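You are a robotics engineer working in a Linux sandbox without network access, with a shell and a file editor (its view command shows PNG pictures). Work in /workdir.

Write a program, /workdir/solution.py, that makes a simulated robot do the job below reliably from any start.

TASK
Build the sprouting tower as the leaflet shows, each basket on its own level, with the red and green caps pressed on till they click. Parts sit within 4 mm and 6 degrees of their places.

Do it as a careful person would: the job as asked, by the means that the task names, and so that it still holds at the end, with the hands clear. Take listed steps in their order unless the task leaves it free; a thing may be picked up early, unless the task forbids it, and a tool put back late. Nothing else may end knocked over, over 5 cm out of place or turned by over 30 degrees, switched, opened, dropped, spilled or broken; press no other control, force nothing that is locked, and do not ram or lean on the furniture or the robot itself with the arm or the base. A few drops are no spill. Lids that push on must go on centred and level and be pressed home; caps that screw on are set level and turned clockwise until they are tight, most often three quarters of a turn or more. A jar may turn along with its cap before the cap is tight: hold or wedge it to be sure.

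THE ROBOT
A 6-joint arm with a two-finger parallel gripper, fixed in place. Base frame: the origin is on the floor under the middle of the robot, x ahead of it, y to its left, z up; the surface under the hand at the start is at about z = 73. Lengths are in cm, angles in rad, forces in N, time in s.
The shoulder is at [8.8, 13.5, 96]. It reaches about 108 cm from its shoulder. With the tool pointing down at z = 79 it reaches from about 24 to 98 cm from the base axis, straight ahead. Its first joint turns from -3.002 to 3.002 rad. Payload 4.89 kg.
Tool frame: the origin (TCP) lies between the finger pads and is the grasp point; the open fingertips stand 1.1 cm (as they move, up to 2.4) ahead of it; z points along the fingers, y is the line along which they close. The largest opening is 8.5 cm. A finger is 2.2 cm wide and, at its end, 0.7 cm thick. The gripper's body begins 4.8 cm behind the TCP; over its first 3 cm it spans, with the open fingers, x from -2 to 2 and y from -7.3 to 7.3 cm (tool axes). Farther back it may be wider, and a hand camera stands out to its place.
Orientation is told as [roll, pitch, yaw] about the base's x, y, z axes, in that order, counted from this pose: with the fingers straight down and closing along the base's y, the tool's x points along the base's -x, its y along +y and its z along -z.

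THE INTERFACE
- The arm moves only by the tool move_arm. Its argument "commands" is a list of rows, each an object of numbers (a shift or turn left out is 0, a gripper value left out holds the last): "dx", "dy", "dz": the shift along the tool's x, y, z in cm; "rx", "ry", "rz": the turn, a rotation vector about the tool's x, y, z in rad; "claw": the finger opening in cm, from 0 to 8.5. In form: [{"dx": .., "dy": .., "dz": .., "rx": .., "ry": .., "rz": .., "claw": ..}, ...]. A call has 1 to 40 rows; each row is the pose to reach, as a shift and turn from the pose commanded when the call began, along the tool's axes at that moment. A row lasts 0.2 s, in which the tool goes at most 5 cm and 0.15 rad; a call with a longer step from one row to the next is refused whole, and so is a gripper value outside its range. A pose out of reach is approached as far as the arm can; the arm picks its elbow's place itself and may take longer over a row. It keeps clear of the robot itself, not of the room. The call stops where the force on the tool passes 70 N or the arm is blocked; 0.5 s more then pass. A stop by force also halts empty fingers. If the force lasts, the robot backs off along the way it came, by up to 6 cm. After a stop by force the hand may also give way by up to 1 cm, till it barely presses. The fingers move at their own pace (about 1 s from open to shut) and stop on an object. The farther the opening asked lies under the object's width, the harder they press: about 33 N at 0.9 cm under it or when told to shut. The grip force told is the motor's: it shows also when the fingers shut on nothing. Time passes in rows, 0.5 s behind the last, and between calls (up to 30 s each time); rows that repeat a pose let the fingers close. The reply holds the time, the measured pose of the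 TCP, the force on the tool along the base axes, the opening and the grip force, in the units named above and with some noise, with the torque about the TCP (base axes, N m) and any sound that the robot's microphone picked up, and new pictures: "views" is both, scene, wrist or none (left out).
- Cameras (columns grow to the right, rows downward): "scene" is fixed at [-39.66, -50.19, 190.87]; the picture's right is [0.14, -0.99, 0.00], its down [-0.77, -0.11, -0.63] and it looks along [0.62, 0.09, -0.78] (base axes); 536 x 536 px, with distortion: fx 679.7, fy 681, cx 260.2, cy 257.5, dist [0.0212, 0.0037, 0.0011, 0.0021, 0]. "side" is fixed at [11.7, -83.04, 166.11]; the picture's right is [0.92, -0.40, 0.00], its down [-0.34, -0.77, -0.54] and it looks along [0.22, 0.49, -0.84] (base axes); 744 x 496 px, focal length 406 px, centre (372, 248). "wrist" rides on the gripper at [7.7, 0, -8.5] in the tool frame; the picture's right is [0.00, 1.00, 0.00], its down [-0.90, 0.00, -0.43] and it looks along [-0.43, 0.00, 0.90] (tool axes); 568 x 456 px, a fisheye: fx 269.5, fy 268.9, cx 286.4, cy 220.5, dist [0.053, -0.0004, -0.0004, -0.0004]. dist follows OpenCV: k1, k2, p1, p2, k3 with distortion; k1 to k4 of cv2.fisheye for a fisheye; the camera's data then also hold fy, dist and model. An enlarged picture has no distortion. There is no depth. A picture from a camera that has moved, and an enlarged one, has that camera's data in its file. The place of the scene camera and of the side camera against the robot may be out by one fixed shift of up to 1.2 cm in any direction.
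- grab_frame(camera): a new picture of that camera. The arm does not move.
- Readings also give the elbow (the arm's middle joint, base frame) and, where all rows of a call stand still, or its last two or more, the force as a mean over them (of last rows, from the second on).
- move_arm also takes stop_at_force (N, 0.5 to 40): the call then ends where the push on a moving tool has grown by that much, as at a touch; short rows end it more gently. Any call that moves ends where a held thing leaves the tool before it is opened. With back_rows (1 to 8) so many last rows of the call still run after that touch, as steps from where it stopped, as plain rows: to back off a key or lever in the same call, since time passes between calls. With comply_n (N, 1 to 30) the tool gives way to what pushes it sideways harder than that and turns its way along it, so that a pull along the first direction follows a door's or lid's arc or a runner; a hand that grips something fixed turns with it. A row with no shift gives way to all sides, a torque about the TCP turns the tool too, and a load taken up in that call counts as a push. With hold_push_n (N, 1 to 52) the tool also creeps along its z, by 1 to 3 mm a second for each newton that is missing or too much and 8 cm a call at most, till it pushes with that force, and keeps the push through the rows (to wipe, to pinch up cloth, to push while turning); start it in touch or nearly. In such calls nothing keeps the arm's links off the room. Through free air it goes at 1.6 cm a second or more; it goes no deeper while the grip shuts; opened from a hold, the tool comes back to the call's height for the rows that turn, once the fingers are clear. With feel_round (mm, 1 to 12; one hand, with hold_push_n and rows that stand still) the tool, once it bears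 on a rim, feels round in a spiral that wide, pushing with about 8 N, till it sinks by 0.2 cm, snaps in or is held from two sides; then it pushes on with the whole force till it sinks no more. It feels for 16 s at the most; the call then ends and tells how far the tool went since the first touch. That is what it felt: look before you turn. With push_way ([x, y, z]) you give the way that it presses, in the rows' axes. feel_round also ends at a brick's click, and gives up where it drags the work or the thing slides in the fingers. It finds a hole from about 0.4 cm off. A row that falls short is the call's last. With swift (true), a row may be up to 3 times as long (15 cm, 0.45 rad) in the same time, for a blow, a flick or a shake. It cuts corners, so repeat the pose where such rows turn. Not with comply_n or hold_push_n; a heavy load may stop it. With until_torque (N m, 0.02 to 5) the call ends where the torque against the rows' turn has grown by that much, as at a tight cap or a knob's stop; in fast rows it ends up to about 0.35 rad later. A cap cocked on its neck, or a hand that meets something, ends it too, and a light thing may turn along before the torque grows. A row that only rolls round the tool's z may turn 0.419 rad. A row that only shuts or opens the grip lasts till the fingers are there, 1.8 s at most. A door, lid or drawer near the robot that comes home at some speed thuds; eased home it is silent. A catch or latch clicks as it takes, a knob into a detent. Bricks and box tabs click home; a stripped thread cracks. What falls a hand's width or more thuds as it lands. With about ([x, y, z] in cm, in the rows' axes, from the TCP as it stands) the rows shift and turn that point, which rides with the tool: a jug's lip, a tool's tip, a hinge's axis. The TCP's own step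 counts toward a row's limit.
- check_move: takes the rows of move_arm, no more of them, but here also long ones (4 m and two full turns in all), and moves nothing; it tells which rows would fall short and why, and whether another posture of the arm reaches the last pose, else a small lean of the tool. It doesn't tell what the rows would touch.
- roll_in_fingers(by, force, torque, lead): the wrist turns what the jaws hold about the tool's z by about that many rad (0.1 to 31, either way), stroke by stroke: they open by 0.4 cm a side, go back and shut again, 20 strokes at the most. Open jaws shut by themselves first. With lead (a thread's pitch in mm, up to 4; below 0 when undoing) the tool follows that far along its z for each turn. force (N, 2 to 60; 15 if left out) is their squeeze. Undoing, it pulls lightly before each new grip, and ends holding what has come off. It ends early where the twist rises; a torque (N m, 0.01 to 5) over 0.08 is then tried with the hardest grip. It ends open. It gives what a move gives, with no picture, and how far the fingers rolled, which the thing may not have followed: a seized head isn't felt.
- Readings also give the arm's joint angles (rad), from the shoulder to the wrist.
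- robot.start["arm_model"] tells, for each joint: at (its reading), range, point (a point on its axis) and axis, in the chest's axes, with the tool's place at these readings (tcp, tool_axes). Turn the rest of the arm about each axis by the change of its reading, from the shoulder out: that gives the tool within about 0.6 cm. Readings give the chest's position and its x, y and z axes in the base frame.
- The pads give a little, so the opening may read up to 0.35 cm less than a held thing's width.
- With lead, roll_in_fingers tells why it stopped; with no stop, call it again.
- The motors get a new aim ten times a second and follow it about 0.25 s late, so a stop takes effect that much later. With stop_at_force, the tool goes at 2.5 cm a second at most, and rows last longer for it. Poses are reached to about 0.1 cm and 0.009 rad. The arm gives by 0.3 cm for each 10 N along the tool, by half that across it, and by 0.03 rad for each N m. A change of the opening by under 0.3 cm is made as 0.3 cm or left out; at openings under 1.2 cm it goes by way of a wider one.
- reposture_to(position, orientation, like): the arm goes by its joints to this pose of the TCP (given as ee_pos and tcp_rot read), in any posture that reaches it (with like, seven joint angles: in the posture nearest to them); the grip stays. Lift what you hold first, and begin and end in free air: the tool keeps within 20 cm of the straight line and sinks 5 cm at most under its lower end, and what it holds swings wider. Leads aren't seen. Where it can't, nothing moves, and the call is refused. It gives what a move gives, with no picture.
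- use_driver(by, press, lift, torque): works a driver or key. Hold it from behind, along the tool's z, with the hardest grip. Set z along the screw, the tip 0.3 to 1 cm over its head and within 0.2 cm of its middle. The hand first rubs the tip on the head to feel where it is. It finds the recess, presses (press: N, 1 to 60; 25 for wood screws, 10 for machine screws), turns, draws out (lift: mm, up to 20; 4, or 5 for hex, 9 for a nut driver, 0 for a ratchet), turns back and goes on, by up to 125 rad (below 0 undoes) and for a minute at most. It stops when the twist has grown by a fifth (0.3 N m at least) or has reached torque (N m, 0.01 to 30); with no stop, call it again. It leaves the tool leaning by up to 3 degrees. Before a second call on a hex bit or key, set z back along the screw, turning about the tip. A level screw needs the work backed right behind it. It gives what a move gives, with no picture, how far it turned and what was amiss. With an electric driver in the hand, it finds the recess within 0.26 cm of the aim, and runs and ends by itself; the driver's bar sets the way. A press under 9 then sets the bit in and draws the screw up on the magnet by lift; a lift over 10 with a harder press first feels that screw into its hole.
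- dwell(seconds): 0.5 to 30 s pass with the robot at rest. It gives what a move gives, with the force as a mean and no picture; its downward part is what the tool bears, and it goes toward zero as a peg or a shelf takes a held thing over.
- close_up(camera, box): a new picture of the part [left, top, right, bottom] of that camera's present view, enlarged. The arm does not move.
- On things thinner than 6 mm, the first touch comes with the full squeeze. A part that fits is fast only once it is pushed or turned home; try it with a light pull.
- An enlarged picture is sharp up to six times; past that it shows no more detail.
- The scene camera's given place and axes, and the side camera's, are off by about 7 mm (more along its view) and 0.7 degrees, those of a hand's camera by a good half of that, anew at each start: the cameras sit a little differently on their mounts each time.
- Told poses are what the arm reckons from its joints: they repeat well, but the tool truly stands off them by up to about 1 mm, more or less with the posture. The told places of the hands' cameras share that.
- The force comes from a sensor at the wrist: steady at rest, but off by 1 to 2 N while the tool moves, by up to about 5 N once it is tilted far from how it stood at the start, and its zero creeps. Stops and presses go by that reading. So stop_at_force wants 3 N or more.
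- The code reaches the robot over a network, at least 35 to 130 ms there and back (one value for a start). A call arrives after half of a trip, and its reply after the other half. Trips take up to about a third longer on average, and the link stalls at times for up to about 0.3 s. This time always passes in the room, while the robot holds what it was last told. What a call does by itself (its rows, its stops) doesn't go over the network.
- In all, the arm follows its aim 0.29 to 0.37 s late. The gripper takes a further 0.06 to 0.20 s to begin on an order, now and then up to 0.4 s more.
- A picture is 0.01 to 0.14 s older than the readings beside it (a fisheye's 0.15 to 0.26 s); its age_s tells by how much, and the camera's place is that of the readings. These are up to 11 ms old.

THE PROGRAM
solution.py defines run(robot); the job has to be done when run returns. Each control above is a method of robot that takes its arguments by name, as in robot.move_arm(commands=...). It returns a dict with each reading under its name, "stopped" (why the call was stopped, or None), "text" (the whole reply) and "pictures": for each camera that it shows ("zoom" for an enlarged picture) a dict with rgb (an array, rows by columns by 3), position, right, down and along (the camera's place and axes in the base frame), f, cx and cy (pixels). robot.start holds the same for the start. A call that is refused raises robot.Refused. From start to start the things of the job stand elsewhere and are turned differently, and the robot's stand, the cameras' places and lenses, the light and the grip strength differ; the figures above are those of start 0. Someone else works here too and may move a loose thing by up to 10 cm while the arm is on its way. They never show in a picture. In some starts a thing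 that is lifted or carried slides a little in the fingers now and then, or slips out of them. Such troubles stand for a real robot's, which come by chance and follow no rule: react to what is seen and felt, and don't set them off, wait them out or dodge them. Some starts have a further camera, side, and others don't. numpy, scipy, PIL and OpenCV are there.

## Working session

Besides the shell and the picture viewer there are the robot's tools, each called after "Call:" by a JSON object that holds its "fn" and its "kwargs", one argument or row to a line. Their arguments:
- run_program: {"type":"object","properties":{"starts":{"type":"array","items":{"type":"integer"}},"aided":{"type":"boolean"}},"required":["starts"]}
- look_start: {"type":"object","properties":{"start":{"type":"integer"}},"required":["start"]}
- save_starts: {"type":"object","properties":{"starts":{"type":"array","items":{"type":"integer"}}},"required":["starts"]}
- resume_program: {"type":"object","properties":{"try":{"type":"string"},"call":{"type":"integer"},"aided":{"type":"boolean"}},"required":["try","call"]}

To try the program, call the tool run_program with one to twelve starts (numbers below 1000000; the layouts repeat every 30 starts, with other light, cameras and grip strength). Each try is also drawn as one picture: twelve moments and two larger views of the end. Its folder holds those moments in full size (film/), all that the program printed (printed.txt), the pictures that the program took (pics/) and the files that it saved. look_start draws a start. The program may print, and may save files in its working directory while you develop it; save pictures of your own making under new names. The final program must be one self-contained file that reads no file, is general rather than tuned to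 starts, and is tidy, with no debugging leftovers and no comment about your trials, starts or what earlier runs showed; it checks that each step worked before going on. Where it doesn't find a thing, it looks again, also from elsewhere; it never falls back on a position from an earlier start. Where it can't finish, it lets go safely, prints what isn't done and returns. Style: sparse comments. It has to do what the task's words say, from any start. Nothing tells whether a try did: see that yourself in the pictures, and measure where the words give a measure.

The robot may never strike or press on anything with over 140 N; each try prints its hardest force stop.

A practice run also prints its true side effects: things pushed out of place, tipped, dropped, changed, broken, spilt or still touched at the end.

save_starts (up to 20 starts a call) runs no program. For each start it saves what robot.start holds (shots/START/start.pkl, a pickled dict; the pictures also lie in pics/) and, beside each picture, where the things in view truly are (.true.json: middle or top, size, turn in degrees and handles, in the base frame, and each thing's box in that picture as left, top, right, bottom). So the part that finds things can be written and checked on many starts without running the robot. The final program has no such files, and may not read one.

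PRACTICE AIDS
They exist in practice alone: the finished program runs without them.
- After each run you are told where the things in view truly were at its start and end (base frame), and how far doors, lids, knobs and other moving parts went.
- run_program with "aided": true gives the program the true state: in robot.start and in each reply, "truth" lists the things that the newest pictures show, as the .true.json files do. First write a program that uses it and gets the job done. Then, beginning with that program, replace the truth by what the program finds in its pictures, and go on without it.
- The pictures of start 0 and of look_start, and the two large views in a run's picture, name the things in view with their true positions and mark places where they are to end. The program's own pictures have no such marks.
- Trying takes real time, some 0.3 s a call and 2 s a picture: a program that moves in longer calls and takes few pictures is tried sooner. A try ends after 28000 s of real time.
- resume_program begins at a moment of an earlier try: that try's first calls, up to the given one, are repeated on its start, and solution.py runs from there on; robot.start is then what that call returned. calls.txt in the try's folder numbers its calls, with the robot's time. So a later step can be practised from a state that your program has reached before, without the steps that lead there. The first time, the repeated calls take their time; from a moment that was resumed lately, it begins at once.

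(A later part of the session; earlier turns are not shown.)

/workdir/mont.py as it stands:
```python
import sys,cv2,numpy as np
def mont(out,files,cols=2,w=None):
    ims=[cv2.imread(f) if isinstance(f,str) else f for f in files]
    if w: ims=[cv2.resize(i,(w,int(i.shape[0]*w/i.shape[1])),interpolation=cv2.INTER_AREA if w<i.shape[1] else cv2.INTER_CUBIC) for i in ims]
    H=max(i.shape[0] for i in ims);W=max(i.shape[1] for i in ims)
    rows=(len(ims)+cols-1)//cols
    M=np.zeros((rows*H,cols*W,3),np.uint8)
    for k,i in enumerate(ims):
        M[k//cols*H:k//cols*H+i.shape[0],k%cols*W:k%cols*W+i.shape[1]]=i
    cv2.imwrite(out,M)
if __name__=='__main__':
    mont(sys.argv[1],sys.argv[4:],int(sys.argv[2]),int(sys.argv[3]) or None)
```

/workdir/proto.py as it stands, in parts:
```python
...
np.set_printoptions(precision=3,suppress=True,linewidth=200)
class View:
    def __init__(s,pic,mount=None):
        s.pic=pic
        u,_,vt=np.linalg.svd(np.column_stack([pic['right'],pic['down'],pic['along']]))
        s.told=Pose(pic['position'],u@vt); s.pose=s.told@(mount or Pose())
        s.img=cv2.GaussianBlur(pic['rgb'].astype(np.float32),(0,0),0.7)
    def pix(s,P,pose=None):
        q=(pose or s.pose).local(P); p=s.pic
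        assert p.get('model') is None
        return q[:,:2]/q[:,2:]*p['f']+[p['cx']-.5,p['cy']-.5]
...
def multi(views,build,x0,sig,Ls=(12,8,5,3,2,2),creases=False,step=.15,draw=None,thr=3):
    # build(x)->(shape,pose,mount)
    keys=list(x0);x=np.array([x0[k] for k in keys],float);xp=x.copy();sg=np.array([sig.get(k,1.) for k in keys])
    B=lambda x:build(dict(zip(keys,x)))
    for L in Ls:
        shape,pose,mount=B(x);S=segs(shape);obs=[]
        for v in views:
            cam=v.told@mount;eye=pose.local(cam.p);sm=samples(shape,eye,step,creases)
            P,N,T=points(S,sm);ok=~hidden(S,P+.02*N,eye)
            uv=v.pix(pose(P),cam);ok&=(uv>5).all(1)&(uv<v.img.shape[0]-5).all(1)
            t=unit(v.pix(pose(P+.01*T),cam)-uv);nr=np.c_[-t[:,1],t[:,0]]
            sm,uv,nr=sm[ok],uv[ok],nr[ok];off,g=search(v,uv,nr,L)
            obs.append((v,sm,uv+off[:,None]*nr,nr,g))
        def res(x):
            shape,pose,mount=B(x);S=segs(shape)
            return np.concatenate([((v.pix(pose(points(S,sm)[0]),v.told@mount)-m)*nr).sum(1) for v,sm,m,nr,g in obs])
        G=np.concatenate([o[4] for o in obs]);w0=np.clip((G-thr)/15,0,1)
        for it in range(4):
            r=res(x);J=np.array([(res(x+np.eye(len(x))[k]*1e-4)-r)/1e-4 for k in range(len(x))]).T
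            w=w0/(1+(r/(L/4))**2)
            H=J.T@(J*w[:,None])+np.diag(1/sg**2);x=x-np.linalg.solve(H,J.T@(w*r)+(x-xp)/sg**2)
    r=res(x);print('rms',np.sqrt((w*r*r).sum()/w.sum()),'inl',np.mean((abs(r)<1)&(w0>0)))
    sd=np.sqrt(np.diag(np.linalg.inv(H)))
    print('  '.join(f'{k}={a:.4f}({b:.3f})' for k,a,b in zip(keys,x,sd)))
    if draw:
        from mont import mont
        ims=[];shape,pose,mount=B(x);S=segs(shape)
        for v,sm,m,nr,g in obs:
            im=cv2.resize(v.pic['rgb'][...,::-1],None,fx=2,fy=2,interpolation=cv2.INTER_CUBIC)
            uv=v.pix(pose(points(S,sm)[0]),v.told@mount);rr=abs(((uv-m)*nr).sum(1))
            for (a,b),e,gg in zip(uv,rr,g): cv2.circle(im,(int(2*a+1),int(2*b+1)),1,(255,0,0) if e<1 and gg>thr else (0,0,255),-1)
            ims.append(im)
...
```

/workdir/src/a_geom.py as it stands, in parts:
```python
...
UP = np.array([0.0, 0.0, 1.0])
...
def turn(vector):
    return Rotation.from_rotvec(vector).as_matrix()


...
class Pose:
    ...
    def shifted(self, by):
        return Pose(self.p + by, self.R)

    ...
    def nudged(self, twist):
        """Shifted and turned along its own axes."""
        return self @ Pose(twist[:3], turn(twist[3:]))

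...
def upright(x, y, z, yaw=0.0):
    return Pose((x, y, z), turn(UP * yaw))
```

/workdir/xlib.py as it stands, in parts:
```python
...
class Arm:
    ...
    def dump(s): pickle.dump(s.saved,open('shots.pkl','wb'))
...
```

View /workdir/tmp/a.png

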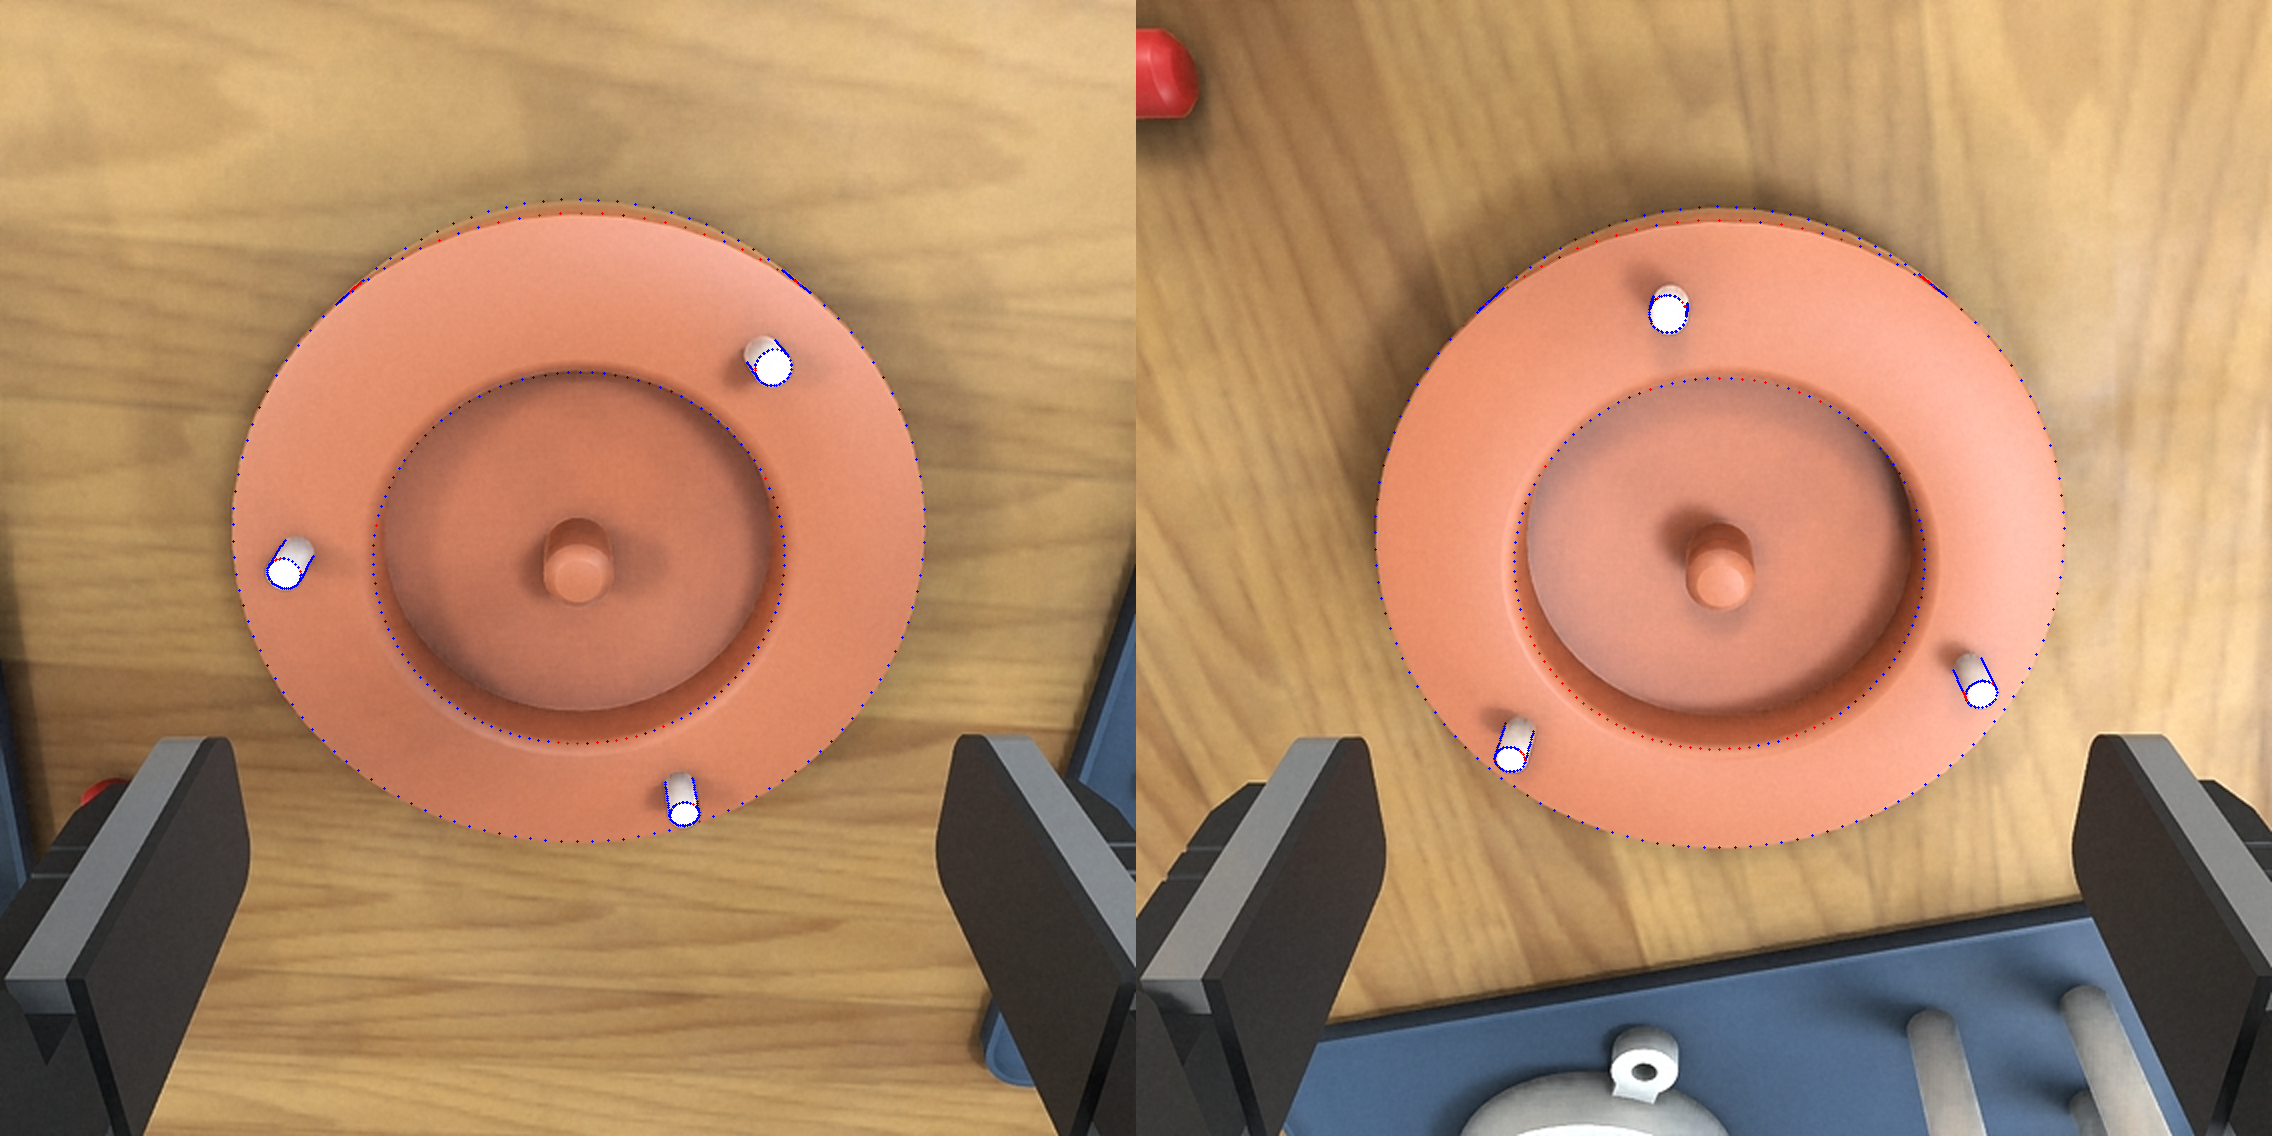

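View /workdir/tmp/b.png

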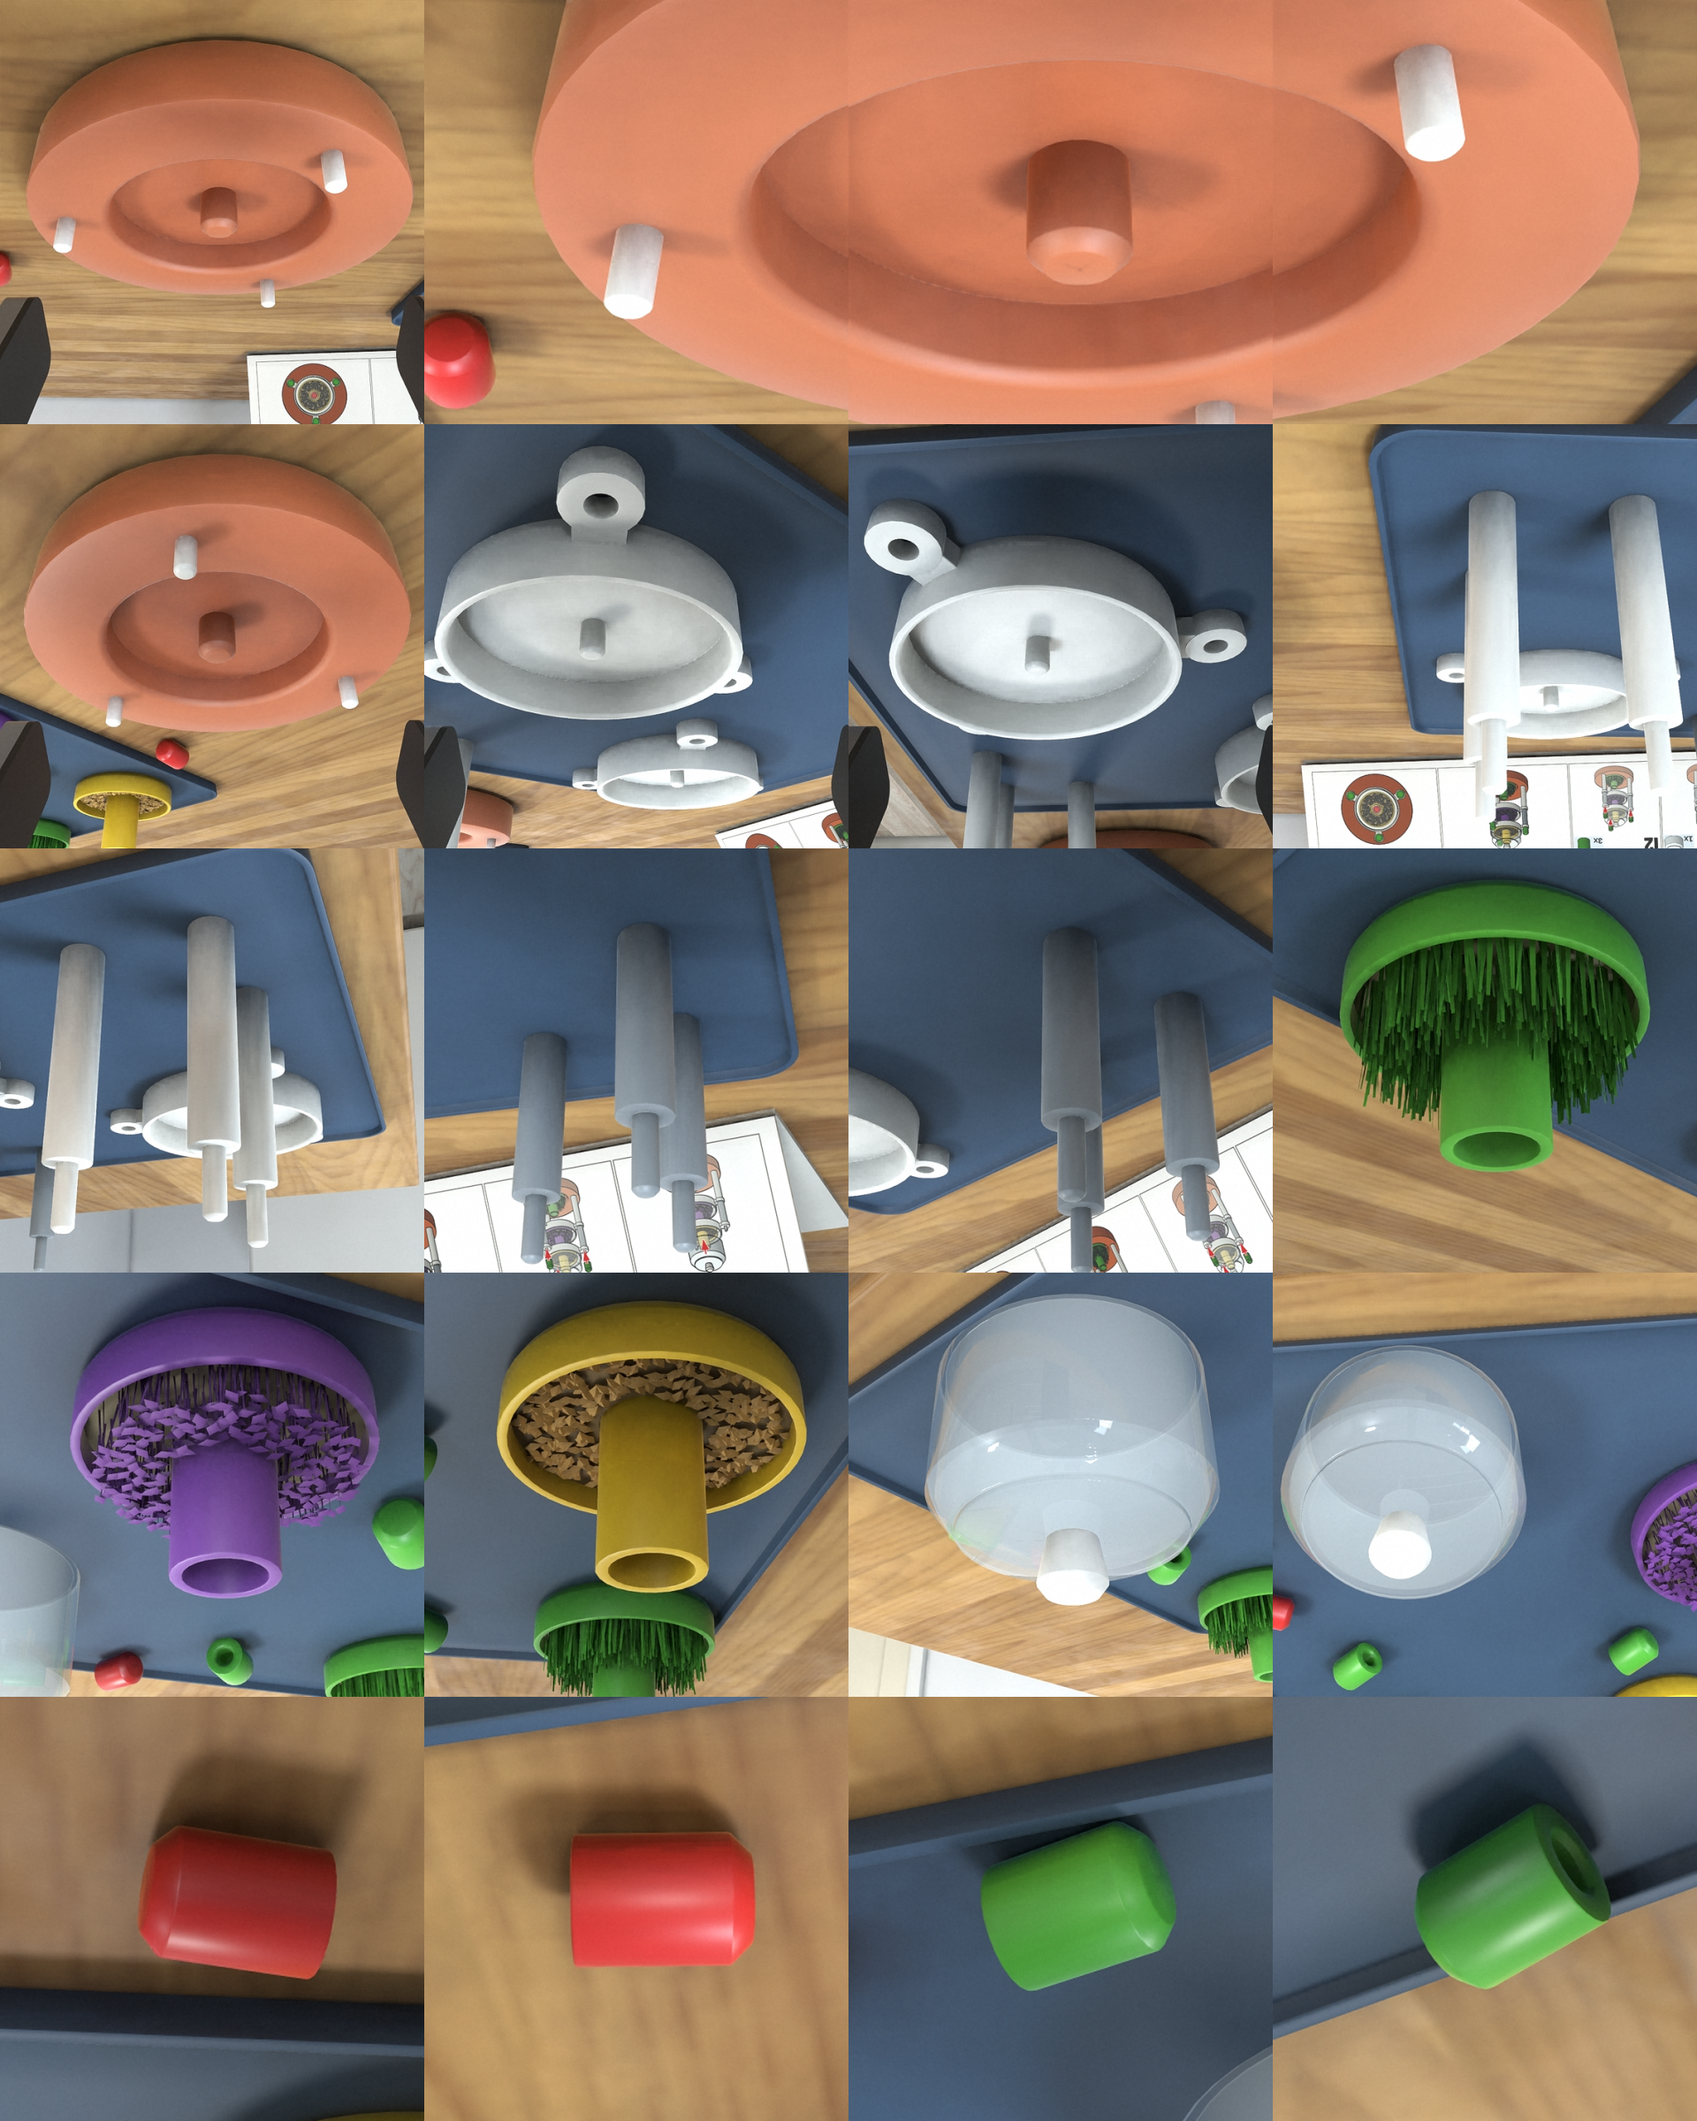

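```bash
cd /workdir; cat > m2.py <<'E'
from proto import *
import sys
S=pickle.load(open('runs/003_start0/shots.pkl','rb'))+pickle.load(open('runs/004_start0/shots.pkl','rb'))
V=lambda n:[View(z) for s in S[::-1] if s['name']==n for z in s['zoom']]
def tri(a): return [(a*np.cos(k*2*np.pi/3),a*np.sin(k*2*np.pi/3)) for k in range(3)]
def build(d):
    sh=[(0,0,[(0,0),(d['R0'],0),(d['R'],d['h']),(d['rw'],d['h']),(d['rw2'],d['h2']),(d['rw2'],d['hw']),(0,d['hw'])]),(0,0,[(0,d['hw']),(d['rb'],d['hw']),(d['rb'],d['hb']-.25),(d['rb']-.25,d['hb']),(0,d['hb'])])]
    sh+=[(x,y,[(0,d['h']),(d['rp'],d['h']),(d['rp'],d['hp']-d['c']),(d['rp']-d['c'],d['hp']),(0,d['hp'])]) for x,y in tri(d['a'])]
    return sh,upright(d['x'],d['y'],73+d['z'],d['yaw']),Pose().nudged(np.array([d['m%d'%i] for i in range(6)]))
x=dict(x=46.48,y=-30.95,z=0,yaw=1.815,R0=8.8,R=8.8,h=3.1,rw=5.4,rw2=5.2,h2=2.9,hw=1.6,rb=.9,hb=3.8,a=7.14,rp=.4,hp=4.7,c=.08,m0=-.36,m1=.19,m2=-.15,m3=.001,m4=.003,m5=-.003)
x=multi(V('base'),build,x,dict(z=.001,c=.05,hw=.3,h2=.05,rw2=.05,rb=.1,hb=.2),Ls=(10,8,5,4,3,3,2,2),step=.1,draw='tmp/a.png')
M=build(x)[2]; pickle.dump(np.array([x['m%d'%i] for i in range(6)]),open('tmp/M0.pkl','wb'))
def dish(d):
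    sh=[(0,0,[(0,0),(d['R0'],0),(d['R'],d['h']),(d['r'],d['h']),(d['r'],d['f']),(0,d['f'])]),(0,0,[(0,d['f']),(d['rs'],d['f']),(d['rs'],d['hs']-.1),(d['rs']-.1,d['hs']),(0,d['hs'])])]
    sh+=[(x,y,[(d['rh'],d['e0']),(d['re'],d['e0']),(d['re'],d['e1']),(d['rh'],d['e1']),(d['rh'],d['e0'])]) for x,y in tri(d['a'])]
    return sh,upright(d['x'],d['y'],73.5+d['z'],d['yaw']),M
print('dish');x=dict(x=71.75,y=.2,z=0,yaw=np.radians(-133),R0=5.5,R=5.5,h=2.2,r=5.25,f=.4,rs=.42,hs=1.8,rh=.48,re=1.2,e0=.3,e1=1.2,a=7.14)
for o in (90,):
    x['yaw']=np.radians(-133+o); x['x']=70.8+1.4*np.cos(x['yaw']+np.pi); x['y']=-.8+1.4*np.sin(x['yaw']+np.pi)
    y=multi(V('dish'),dish,x,{k:.001 for k in x if k not in('x','y','yaw')},Ls=(30,20,15,10),step=.1)
    y=multi(V('dish'),dish,y,dict(z=.001,f=.1),Ls=(10,8,5,4,3,3,2,2),step=.1,creases=True,draw='tmp/b.png')
def post(d):
    return [(0,0,[(0,0),(d['r'],0),(d['r'],d['h']),(d['rp'],d['h']),(d['rp'],d['H']-d['c']),(d['rp']-d['c2'],d['H']),(0,d['H'])])],upright(d['x'],d['y'],73.5+d['z']),M
for n,p,H in(('long',(54.2,-9.8),11.2),('short',(84.9,-7.2),9.)):
    print(n);multi(V(n),post,dict(x=p[0],y=p[1],z=0,r=.9,h=H-2.3,rp=.4,H=H,c=.15,c2=.12),dict(c=.05,c2=.05),Ls=(10,8,5,4,3,3,2,2),step=.08,creases=True)
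def bask(d):
    return [(0,0,[(0,0),(d['R0'],0),(d['R'],d['h']),(d['r'],d['h']),(d['r'],.5),(d['rt'],.5),(d['rt'],d['H']),(d['ri'],d['H']),(d['ri'],0)])],upright(d['x'],d['y'],73.5+d['z']),M
for n,p in(('grain',(39.9,-57.7)),('cabbage',(29.2,-45.2)),('wheatgrass',(28.4,-71.6))):
    print(n);multi(V(n),bask,dict(x=p[0],y=p[1],z=0,R0=4.4,R=4.4,h=1.6,r=4.15,rt=1.5,H=5.6,ri=1.15),dict(z=.001),Ls=(10,8,5,4,3,3,2,2),step=.08,creases=True)
def dome(d):
    return [(0,0,[(0,0),(d['R0'],0),(d['R'],d['h']),(d['r'],d['h2']),(d['k0'],d['h3']),(d['k1'],d['hk']),(d['k2'],d['H']),(0,d['H'])])],upright(d['x'],d['y'],73.5+d['z']),M
print('dome');multi(V('dome'),dome,dict(x=14.1,y=-51.3,z=0,R0=5.1,R=5.1,h=5.3,r=4.2,h2=6.3,k0=.9,h3=6.5,k1=1.1,hk=8.0,k2=.85,H=8.4),dict(z=.001,h3=.1,h2=.3),Ls=(14,10,8,5,4,3,3,2,2),step=.08,creases=False,draw='tmp/c.png')
def cap(d):
    R=turn(UP*d['yaw'])@turn([0,np.pi/2,0])
    return [(0,0,[(0,-d['L']/2),(d['r'],-d['L']/2),(d['r'],d['L']/2-d['c']),(d['r']-d['c2'],d['L']/2),(0,d['L']/2)])],Pose([d['x'],d['y'],d['z']],R),M
for n,p,r in(('siphon',(44.3,-48.5,73.9),.9),('post cap',(9.9,-61.4,74.5),1.)):
  for yaw in {'siphon':(125,-55),'post cap':(-34,146)}[n]:
    print(n);multi(V(n),cap,dict(x=p[0],y=p[1],z=p[2],yaw=np.radians(yaw),L=2.4,r=r,c=.3,c2=.3),dict(),Ls=(20,14,10,8,5,4,3,3,2,2),step=.05)
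E
python3 m2.py; ls runs/004_start0/pics | head -12; python3 -c "
import cv2
from mont import mont
mont('tmp/d.png',[cv2.imread('tmp/b.png'),cv2.imread('tmp/c.png')],1,1500)"
```

```text
rms 0.3589745800870455 inl 0.8802931596091205
x=46.4801(0.002)  y=-30.9492(0.002)  z=0.0001(0.001)  yaw=1.8092(0.001)  R0=8.7324(0.024)  R=8.7172(0.022)  h=3.1910(0.006)  rw=5.4401(0.018)  rw2=5.2311(0.015)  h2=2.9399(0.012)  hw=1.6001(0.300)  rb=0.8902(0.003)  hb=3.4184(0.007)  a=7.0780(0.019)  rp=0.4001(0.002)  hp=4.7599(0.013)  c=0.1249(0.014)  m0=-0.3309(0.016)  m1=0.1758(0.016)  m2=0.0180(0.066)  m3=0.0005(0.001)  m4=0.0016(0.001)  m5=0.0027(0.001)
dish
rms 1.861799930204785 inl 0.23632567849686847
x=69.8210(0.001)  y=0.0715(0.001)  z=-0.0020(0.001)  yaw=-0.7530(0.000)  R0=5.5034(0.001)  R=5.5136(0.001)  h=2.2054(0.001)  r=5.2482(0.001)  f=0.4000(0.001)  rs=0.4226(0.001)  hs=1.8004(0.001)  rh=0.4814(0.001)  re=1.1906(0.001)  e0=0.2982(0.001)  e1=1.1930(0.001)  a=7.1283(0.001)
rms 0.4940571986598758 inl 0.7181645397773554
x=69.8170(0.001)  y=0.0657(0.001)  z=-0.0020(0.001)  yaw=-0.7526(0.000)  R0=5.5619(0.004)  R=5.5787(0.002)  h=2.2384(0.003)  r=5.1837(0.003)  f=0.4000(0.100)  rs=0.4907(0.003)  hs=1.8404(0.008)  rh=0.4675(0.003)  re=1.1850(0.002)  e0=0.1474(0.008)  e1=1.0810(0.003)  a=7.0799(0.002)
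long
rms 0.42564018468625925 inl 0.7574493444576877
x=54.1734(0.002)  y=-9.8634(0.002)  z=0.0648(0.008)  r=0.8996(0.001)  h=8.7483(0.009)  rp=0.4040(0.003)  H=11.0182(0.010)  c=0.0114(0.008)  c2=0.0102(0.007)
short
rms 0.33378169594458346 inl 0.7787114845938375
x=84.8452(0.002)  y=-7.2741(0.002)  z=0.1642(0.014)  r=0.8997(0.001)  h=6.5138(0.015)  rp=0.3970(0.003)  H=8.7761(0.015)  c=0.1904(0.021)  c2=0.0064(0.005)
grain
rms 0.4531746601164942 inl 0.6018735362997658
x=39.8661(0.001)  y=-57.7582(0.002)  z=0.0000(0.001)  R0=4.3757(0.006)  R=4.4016(0.004)  h=1.7034(0.005)  r=4.2121(0.004)  rt=1.4958(0.001)  H=5.6432(0.002)  ri=1.1459(0.003)
cabbage
rms 0.46086609401818207 inl 0.6296948356807511
x=29.2342(0.001)  y=-45.2730(0.002)  z=0.0000(0.001)  R0=4.3485(0.007)  R=4.4042(0.004)  h=1.7533(0.006)  r=4.0790(0.003)  rt=1.4900(0.002)  H=5.6205(0.002)  ri=1.1469(0.002)
wheatgrass
rms 0.48881549873168517 inl 0.7369959088252483
x=28.3209(0.002)  y=-71.6022(0.001)  z=0.0000(0.001)  R0=4.3652(0.006)  R=4.3655(0.002)  h=1.8975(0.003)  r=4.0815(0.002)  rt=1.4855(0.002)  H=5.6618(0.003)  ri=1.1396(0.003)
dome
rms 0.4483606721481038 inl 0.726401179941003
x=14.0684(0.002)  y=-51.3667(0.004)  z=0.0001(0.001)  R0=5.0614(0.004)  R=5.0734(0.003)  h=5.0228(0.010)  r=3.9469(0.013)  h2=6.4634(0.012)  k0=0.9154(0.020)  h3=6.5000(0.100)  k1=1.1969(0.004)  hk=8.0579(0.011)  k2=0.8946(0.013)  H=8.4609(0.010)
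siphon
rms 0.35421485554016224 inl 0.5481770833333334
x=44.2157(0.001)  y=-48.5883(0.002)  z=73.8790(0.002)  yaw=2.1838(0.001)  L=2.3706(0.003)  r=0.9004(0.001)  c=0.3133(0.006)  c2=0.3114(0.008)
siphon
rms 0.2649614085007558 inl 0.5306372549019608
x=44.2336(0.001)  y=-48.6137(0.001)  z=73.8784(0.002)  yaw=-0.9594(0.001)  L=2.3731(0.003)  r=0.9005(0.001)  c=0.0894(0.040)  c2=0.0220(0.004)
post cap
rms 0.3604428716744522 inl 0.5942028985507246
x=9.9273(0.002)  y=-61.4660(0.001)  z=74.5299(0.002)  yaw=-0.5923(0.002)  L=2.2589(0.005)  r=0.9982(0.001)  c=0.0536(0.018)  c2=0.0194(0.006)
post cap
rms 0.4104452495225756 inl 0.711276332094176
x=9.8433(0.001)  y=-61.4077(0.001)  z=74.5264(0.002)  yaw=2.5482(0.002)  L=2.4460(0.003)  r=0.9971(0.001)  c=0.3680(0.005)  c2=0.4058(0.007)
000_scene.json
000_scene.png
000_side.json
000_side.png
000_wrist.json
000_wrist.png
036_zoom.json
036_zoom.png
038_zoom.json
038_zoom.png
041_zoom.json
041_zoom.png
```

View /workdir/tmp/d.png

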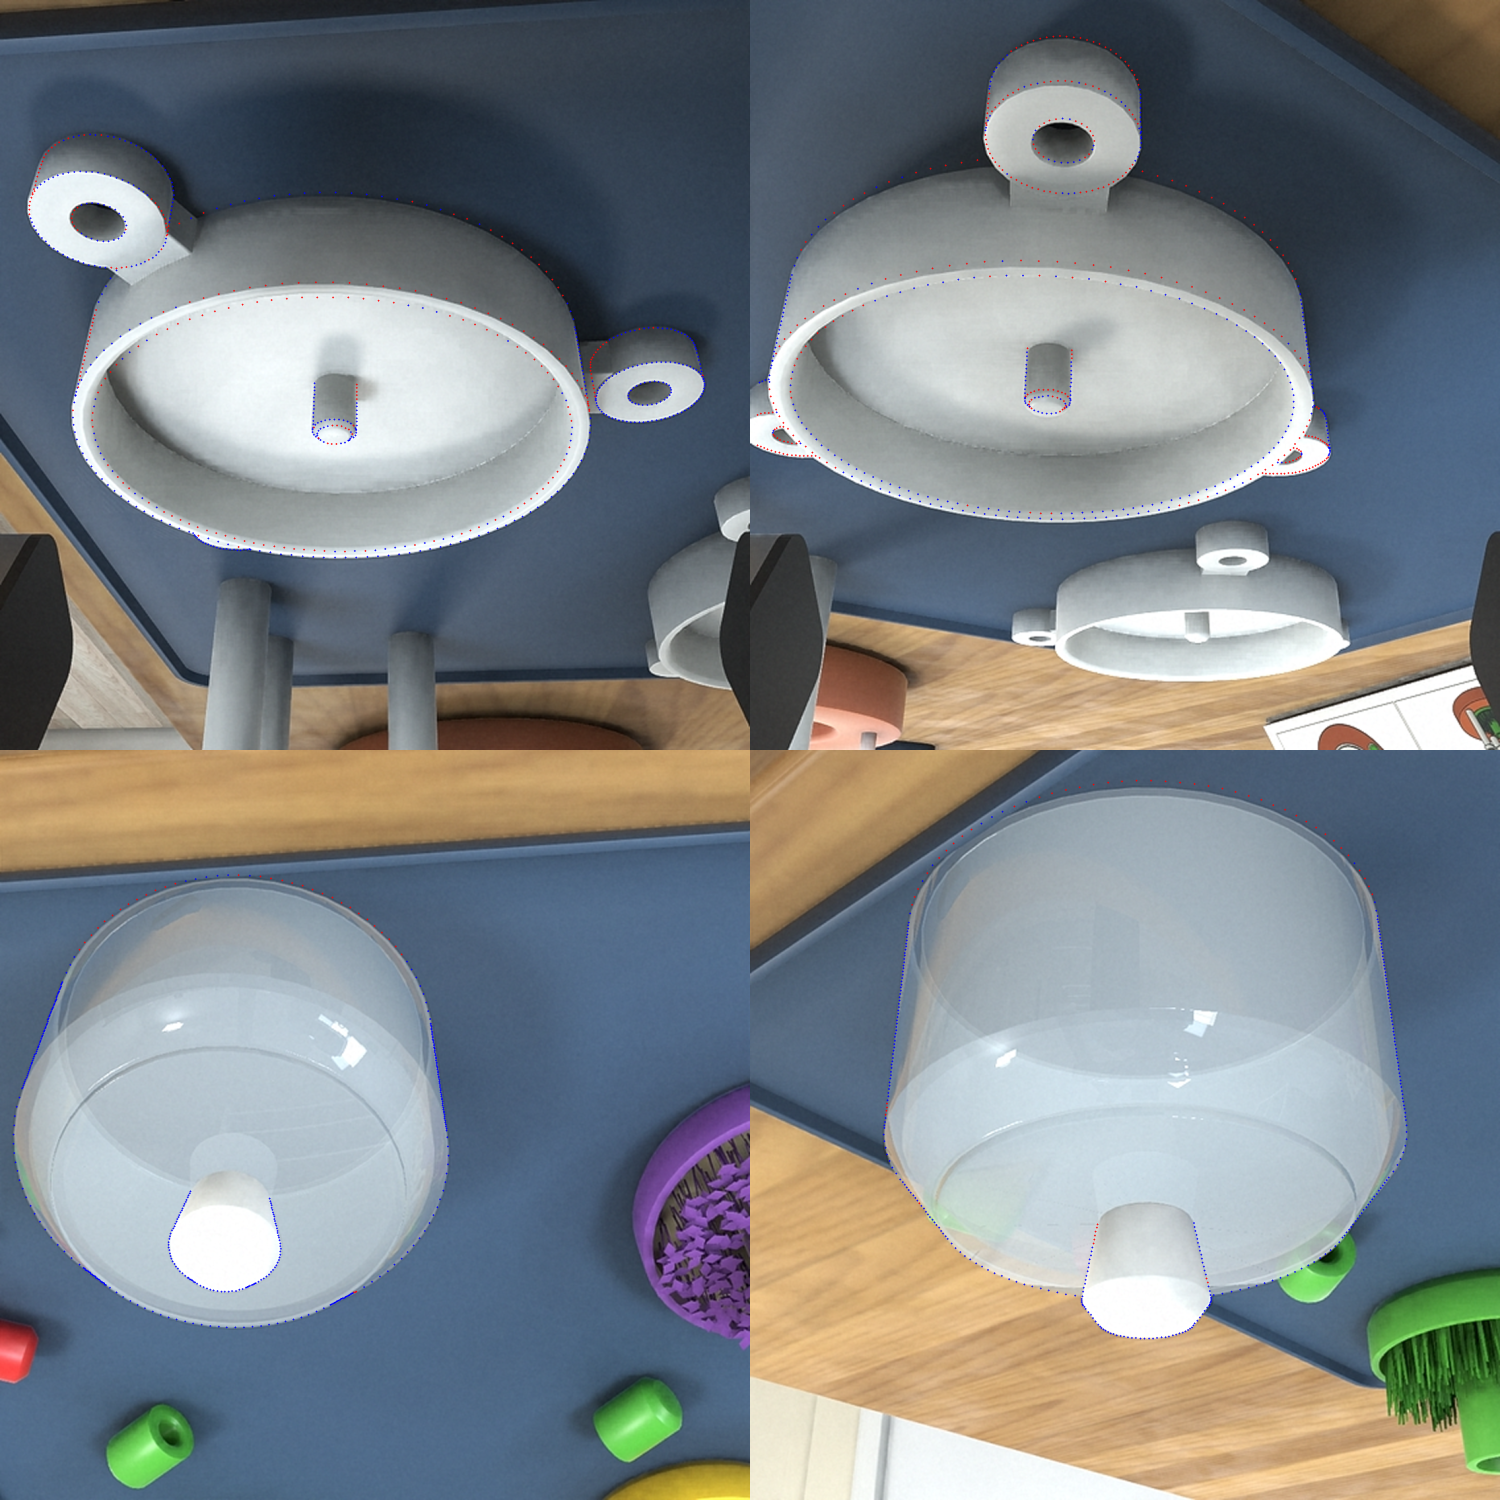

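```bash
cd /workdir; python3 - <<'E'
s=open('proto.py').read()
s=s.replace("    keys=list(x0);","    x0=dict(x0);sig=dict(sig)\n    for i,v in enumerate(views):\n        for c in 'xyz': x0.setdefault('_%d%s'%(i,c),0.);sig['_%d%s'%(i,c)]=PV\n    keys=list(x0);")
s=s.replace("    for L in Ls:\n","    def CAM(v,x,mount):\n        i=views.index(v);return v.told.shifted([x[keys.index('_%d%s'%(i,c))] for c in 'xyz'])@mount\n    for L in Ls:\n")
s=s.replace("cam=v.told@mount;eye","cam=CAM(v,x,mount);eye").replace("[0]),v.told@mount)","[0]),CAM(v,x,mount))")
s=s.replace("for k,a,b in zip(keys,x,sd)))","for k,a,b in zip(keys,x,sd) if k[0]!='_').replace('(0.00','(.00'));print('   off',np.array([a for k,a in zip(keys,x) if k[0]=='_']).round(2))")
s=s.replace("class View","PV=.02\nclass View")
open('proto.py','w').write(s)
s=open('m2.py').read()
s=s.replace("dict(z=.001,c=.05,hw","dict(z=.1,hp=.001,rp=.001,c=.05,hw").replace("dict(z=.001,f=.1)","dict(z=.1,h=.001,f=.1)").replace("dict(c=.05,c2=.05)","dict(c=.02,c2=.02,H=.001,r=.001)").replace("ri=1.15),dict(z=.001)","ri=1.15),dict(H=.001)").replace("dict(z=.001,h3=.1,h2=.3)","dict(H=.001,h3=.1,h2=.3)").replace("Ls=(10,8,5,4,3,3,2,2)","Ls=(10,8,5,4,4,3,3,3,2,2,2)")
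s=s.replace("(125,-55)","(125,)").replace("(-34,146)","(146,)")
open('m2.py','w').write(s)
E
python3 m2.py; python3 mont.py tmp/a.png 3 0 runs/004_start0/pics/0{36,38,41}_zoom.png
```

```text
rms 0.2749823808849997 inl 0.9017857142857143
x=46.4777(.008)  y=-30.9425(.008)  z=0.3754(0.025)  yaw=1.8055(.001)  R0=8.8356(0.025)  R=8.8058(0.024)  h=2.7865(0.018)  rw=5.4888(0.019)  rw2=5.2940(0.015)  h2=2.5793(0.018)  hw=1.6002(0.300)  rb=0.8998(.004)  hb=3.0215(0.017)  a=7.1434(0.020)  rp=0.4010(.001)  hp=4.6999(.001)  c=0.4501(0.019)  m0=-0.2189(0.025)  m1=0.1459(0.023)  m2=-0.2007(0.072)  m3=-0.0000(.001)  m4=-0.0029(.001)  m5=0.0055(.001)
   off [-0.02  0.01 -0.02 -0.01 -0.   -0.03  0.01 -0.   -0.01 -0.   -0.   -0.01  0.   -0.01 -0.01  0.01 -0.03  0.   -0.   -0.01  0.01 -0.01  0.   -0.01  0.03  0.02  0.02 -0.02  0.03  0.01  0.   -0.02  0.03
  0.01  0.02 -0.01]
dish
rms 1.7223118447434496 inl 0.3764607679465776
x=69.8224(.009)  y=0.1581(.009)  z=0.0007(.001)  yaw=-0.7583(.000)  R0=5.5035(.001)  R=5.5146(.001)  h=2.2056(.001)  r=5.2480(.001)  f=0.4000(.001)  rs=0.4230(.001)  hs=1.8005(.001)  rh=0.4801(.001)  re=1.1927(.001)  e0=0.2983(.001)  e1=1.1953(.001)  a=7.1313(.001)
   off [-0.1  -0.02  0.03 -0.04 -0.19 -0.18  0.07  0.01 -0.04  0.    0.09 -0.07  0.07  0.1  -0.04]
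rms 0.3148720061154508 inl 0.8399672846237731
x=69.8185(.009)  y=0.1368(0.010)  z=0.1319(0.015)  yaw=-0.7571(.000)  R0=5.5806(.005)  R=5.5846(.004)  h=2.2053(.001)  r=5.1885(.005)  f=0.4000(0.100)  rs=0.4879(.003)  hs=1.7738(.007)  rh=0.4697(.002)  re=1.1879(.002)  e0=0.0495(.006)  e1=1.0097(.004)  a=7.0988(.005)
   off [-0.11 -0.04 -0.02 -0.03 -0.11 -0.1   0.07 -0.01 -0.06 -0.02  0.07 -0.06  0.08  0.08 -0.06]
long
rms 0.2392613331126064 inl 0.9118176364727054
x=54.1431(0.013)  y=-9.8522(0.011)  z=0.0524(0.015)  r=0.9024(.001)  h=8.7929(.007)  rp=0.4047(.002)  H=11.2001(.001)  c=0.1317(.008)  c2=0.1153(.008)
   off [ 0.03  0.04  0.01 -0.02 -0.06  0.01 -0.01  0.01 -0.02  0.01  0.   -0.  ]
short
rms 0.2742103490471265 inl 0.9286209286209286
x=84.8649(0.012)  y=-7.2531(0.012)  z=0.0905(0.015)  r=0.9021(.001)  h=6.5856(.007)  rp=0.3998(.002)  H=9.0000(.001)  c=0.1317(.008)  c2=0.1212(.008)
   off [-0.05 -0.02 -0.    0.02  0.01 -0.    0.01 -0.01 -0.    0.02  0.02  0.01]
grain
rms 0.25217527767681025 inl 0.9403159742539496
x=39.8535(0.012)  y=-57.7246(0.015)  z=0.0744(0.018)  R0=4.2534(0.010)  R=4.4205(.005)  h=1.7694(.005)  r=4.1363(.005)  rt=1.5048(.002)  H=5.6000(.001)  ri=1.1601(.002)
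   off [-0.03  0.03  0.03  0.05 -0.03 -0.   -0.02 -0.01 -0.02]
cabbage
rms 0.28098582573486436 inl 0.886217008797654
x=29.2345(0.012)  y=-45.2376(0.016)  z=0.0481(0.019)  R0=4.2537(0.010)  R=4.4201(.005)  h=1.7751(.006)  r=4.1402(.005)  rt=1.5018(.002)  H=5.5999(.001)  ri=1.1598(.002)
   off [-0.03  0.03  0.01  0.02 -0.02  0.    0.   -0.02 -0.02]
wheatgrass
rms 0.26582845512416836 inl 0.9012850467289719
x=28.3481(0.015)  y=-71.5883(0.012)  z=0.0809(0.019)  R0=4.4244(.007)  R=4.4185(.005)  h=1.7850(.006)  r=4.1332(.005)  rt=1.5014(.002)  H=5.6000(.001)  ri=1.1589(.002)
   off [-0.02 -0.01  0.04  0.03  0.02 -0.03 -0.   -0.01 -0.01]
dome
rms 0.1955756253930535 inl 0.9806691449814127
x=14.0505(0.011)  y=-51.3744(0.015)  z=0.0972(0.024)  R0=5.1152(.006)  R=5.1182(.005)  h=4.9051(0.011)  r=3.9788(0.015)  h2=6.3544(0.015)  k0=0.9452(0.019)  h3=6.4999(0.100)  k1=1.2020(.003)  hk=7.9576(0.013)  k2=0.8613(0.013)  H=8.3999(.001)
   off [ 0.    0.03  0.01 -0.03 -0.   -0.01  0.02 -0.03  0.    0.    0.    0.01]
siphon
rms 0.2974407357475865 inl 0.9396662387676509
x=44.2338(0.010)  y=-48.5564(0.011)  z=73.8980(0.019)  yaw=2.1797(.001)  L=2.4109(.003)  r=0.9079(.001)  c=0.2998(.004)  c2=0.3188(.005)
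   off [-0.    0.   -0.02 -0.02  0.01  0.02  0.02 -0.03 -0.01  0.    0.01  0.02]
post cap
rms 0.27436535406834317 inl 0.9422604422604423
x=9.8744(0.011)  y=-61.4100(0.010)  z=74.4991(0.020)  yaw=2.5459(.001)  L=2.4039(.004)  r=1.0102(.001)  c=0.3089(.004)  c2=0.3152(.006)
   off [-0.01  0.01 -0.01  0.   -0.01  0.01  0.03 -0.02 -0.03 -0.02  0.01  0.03]
```

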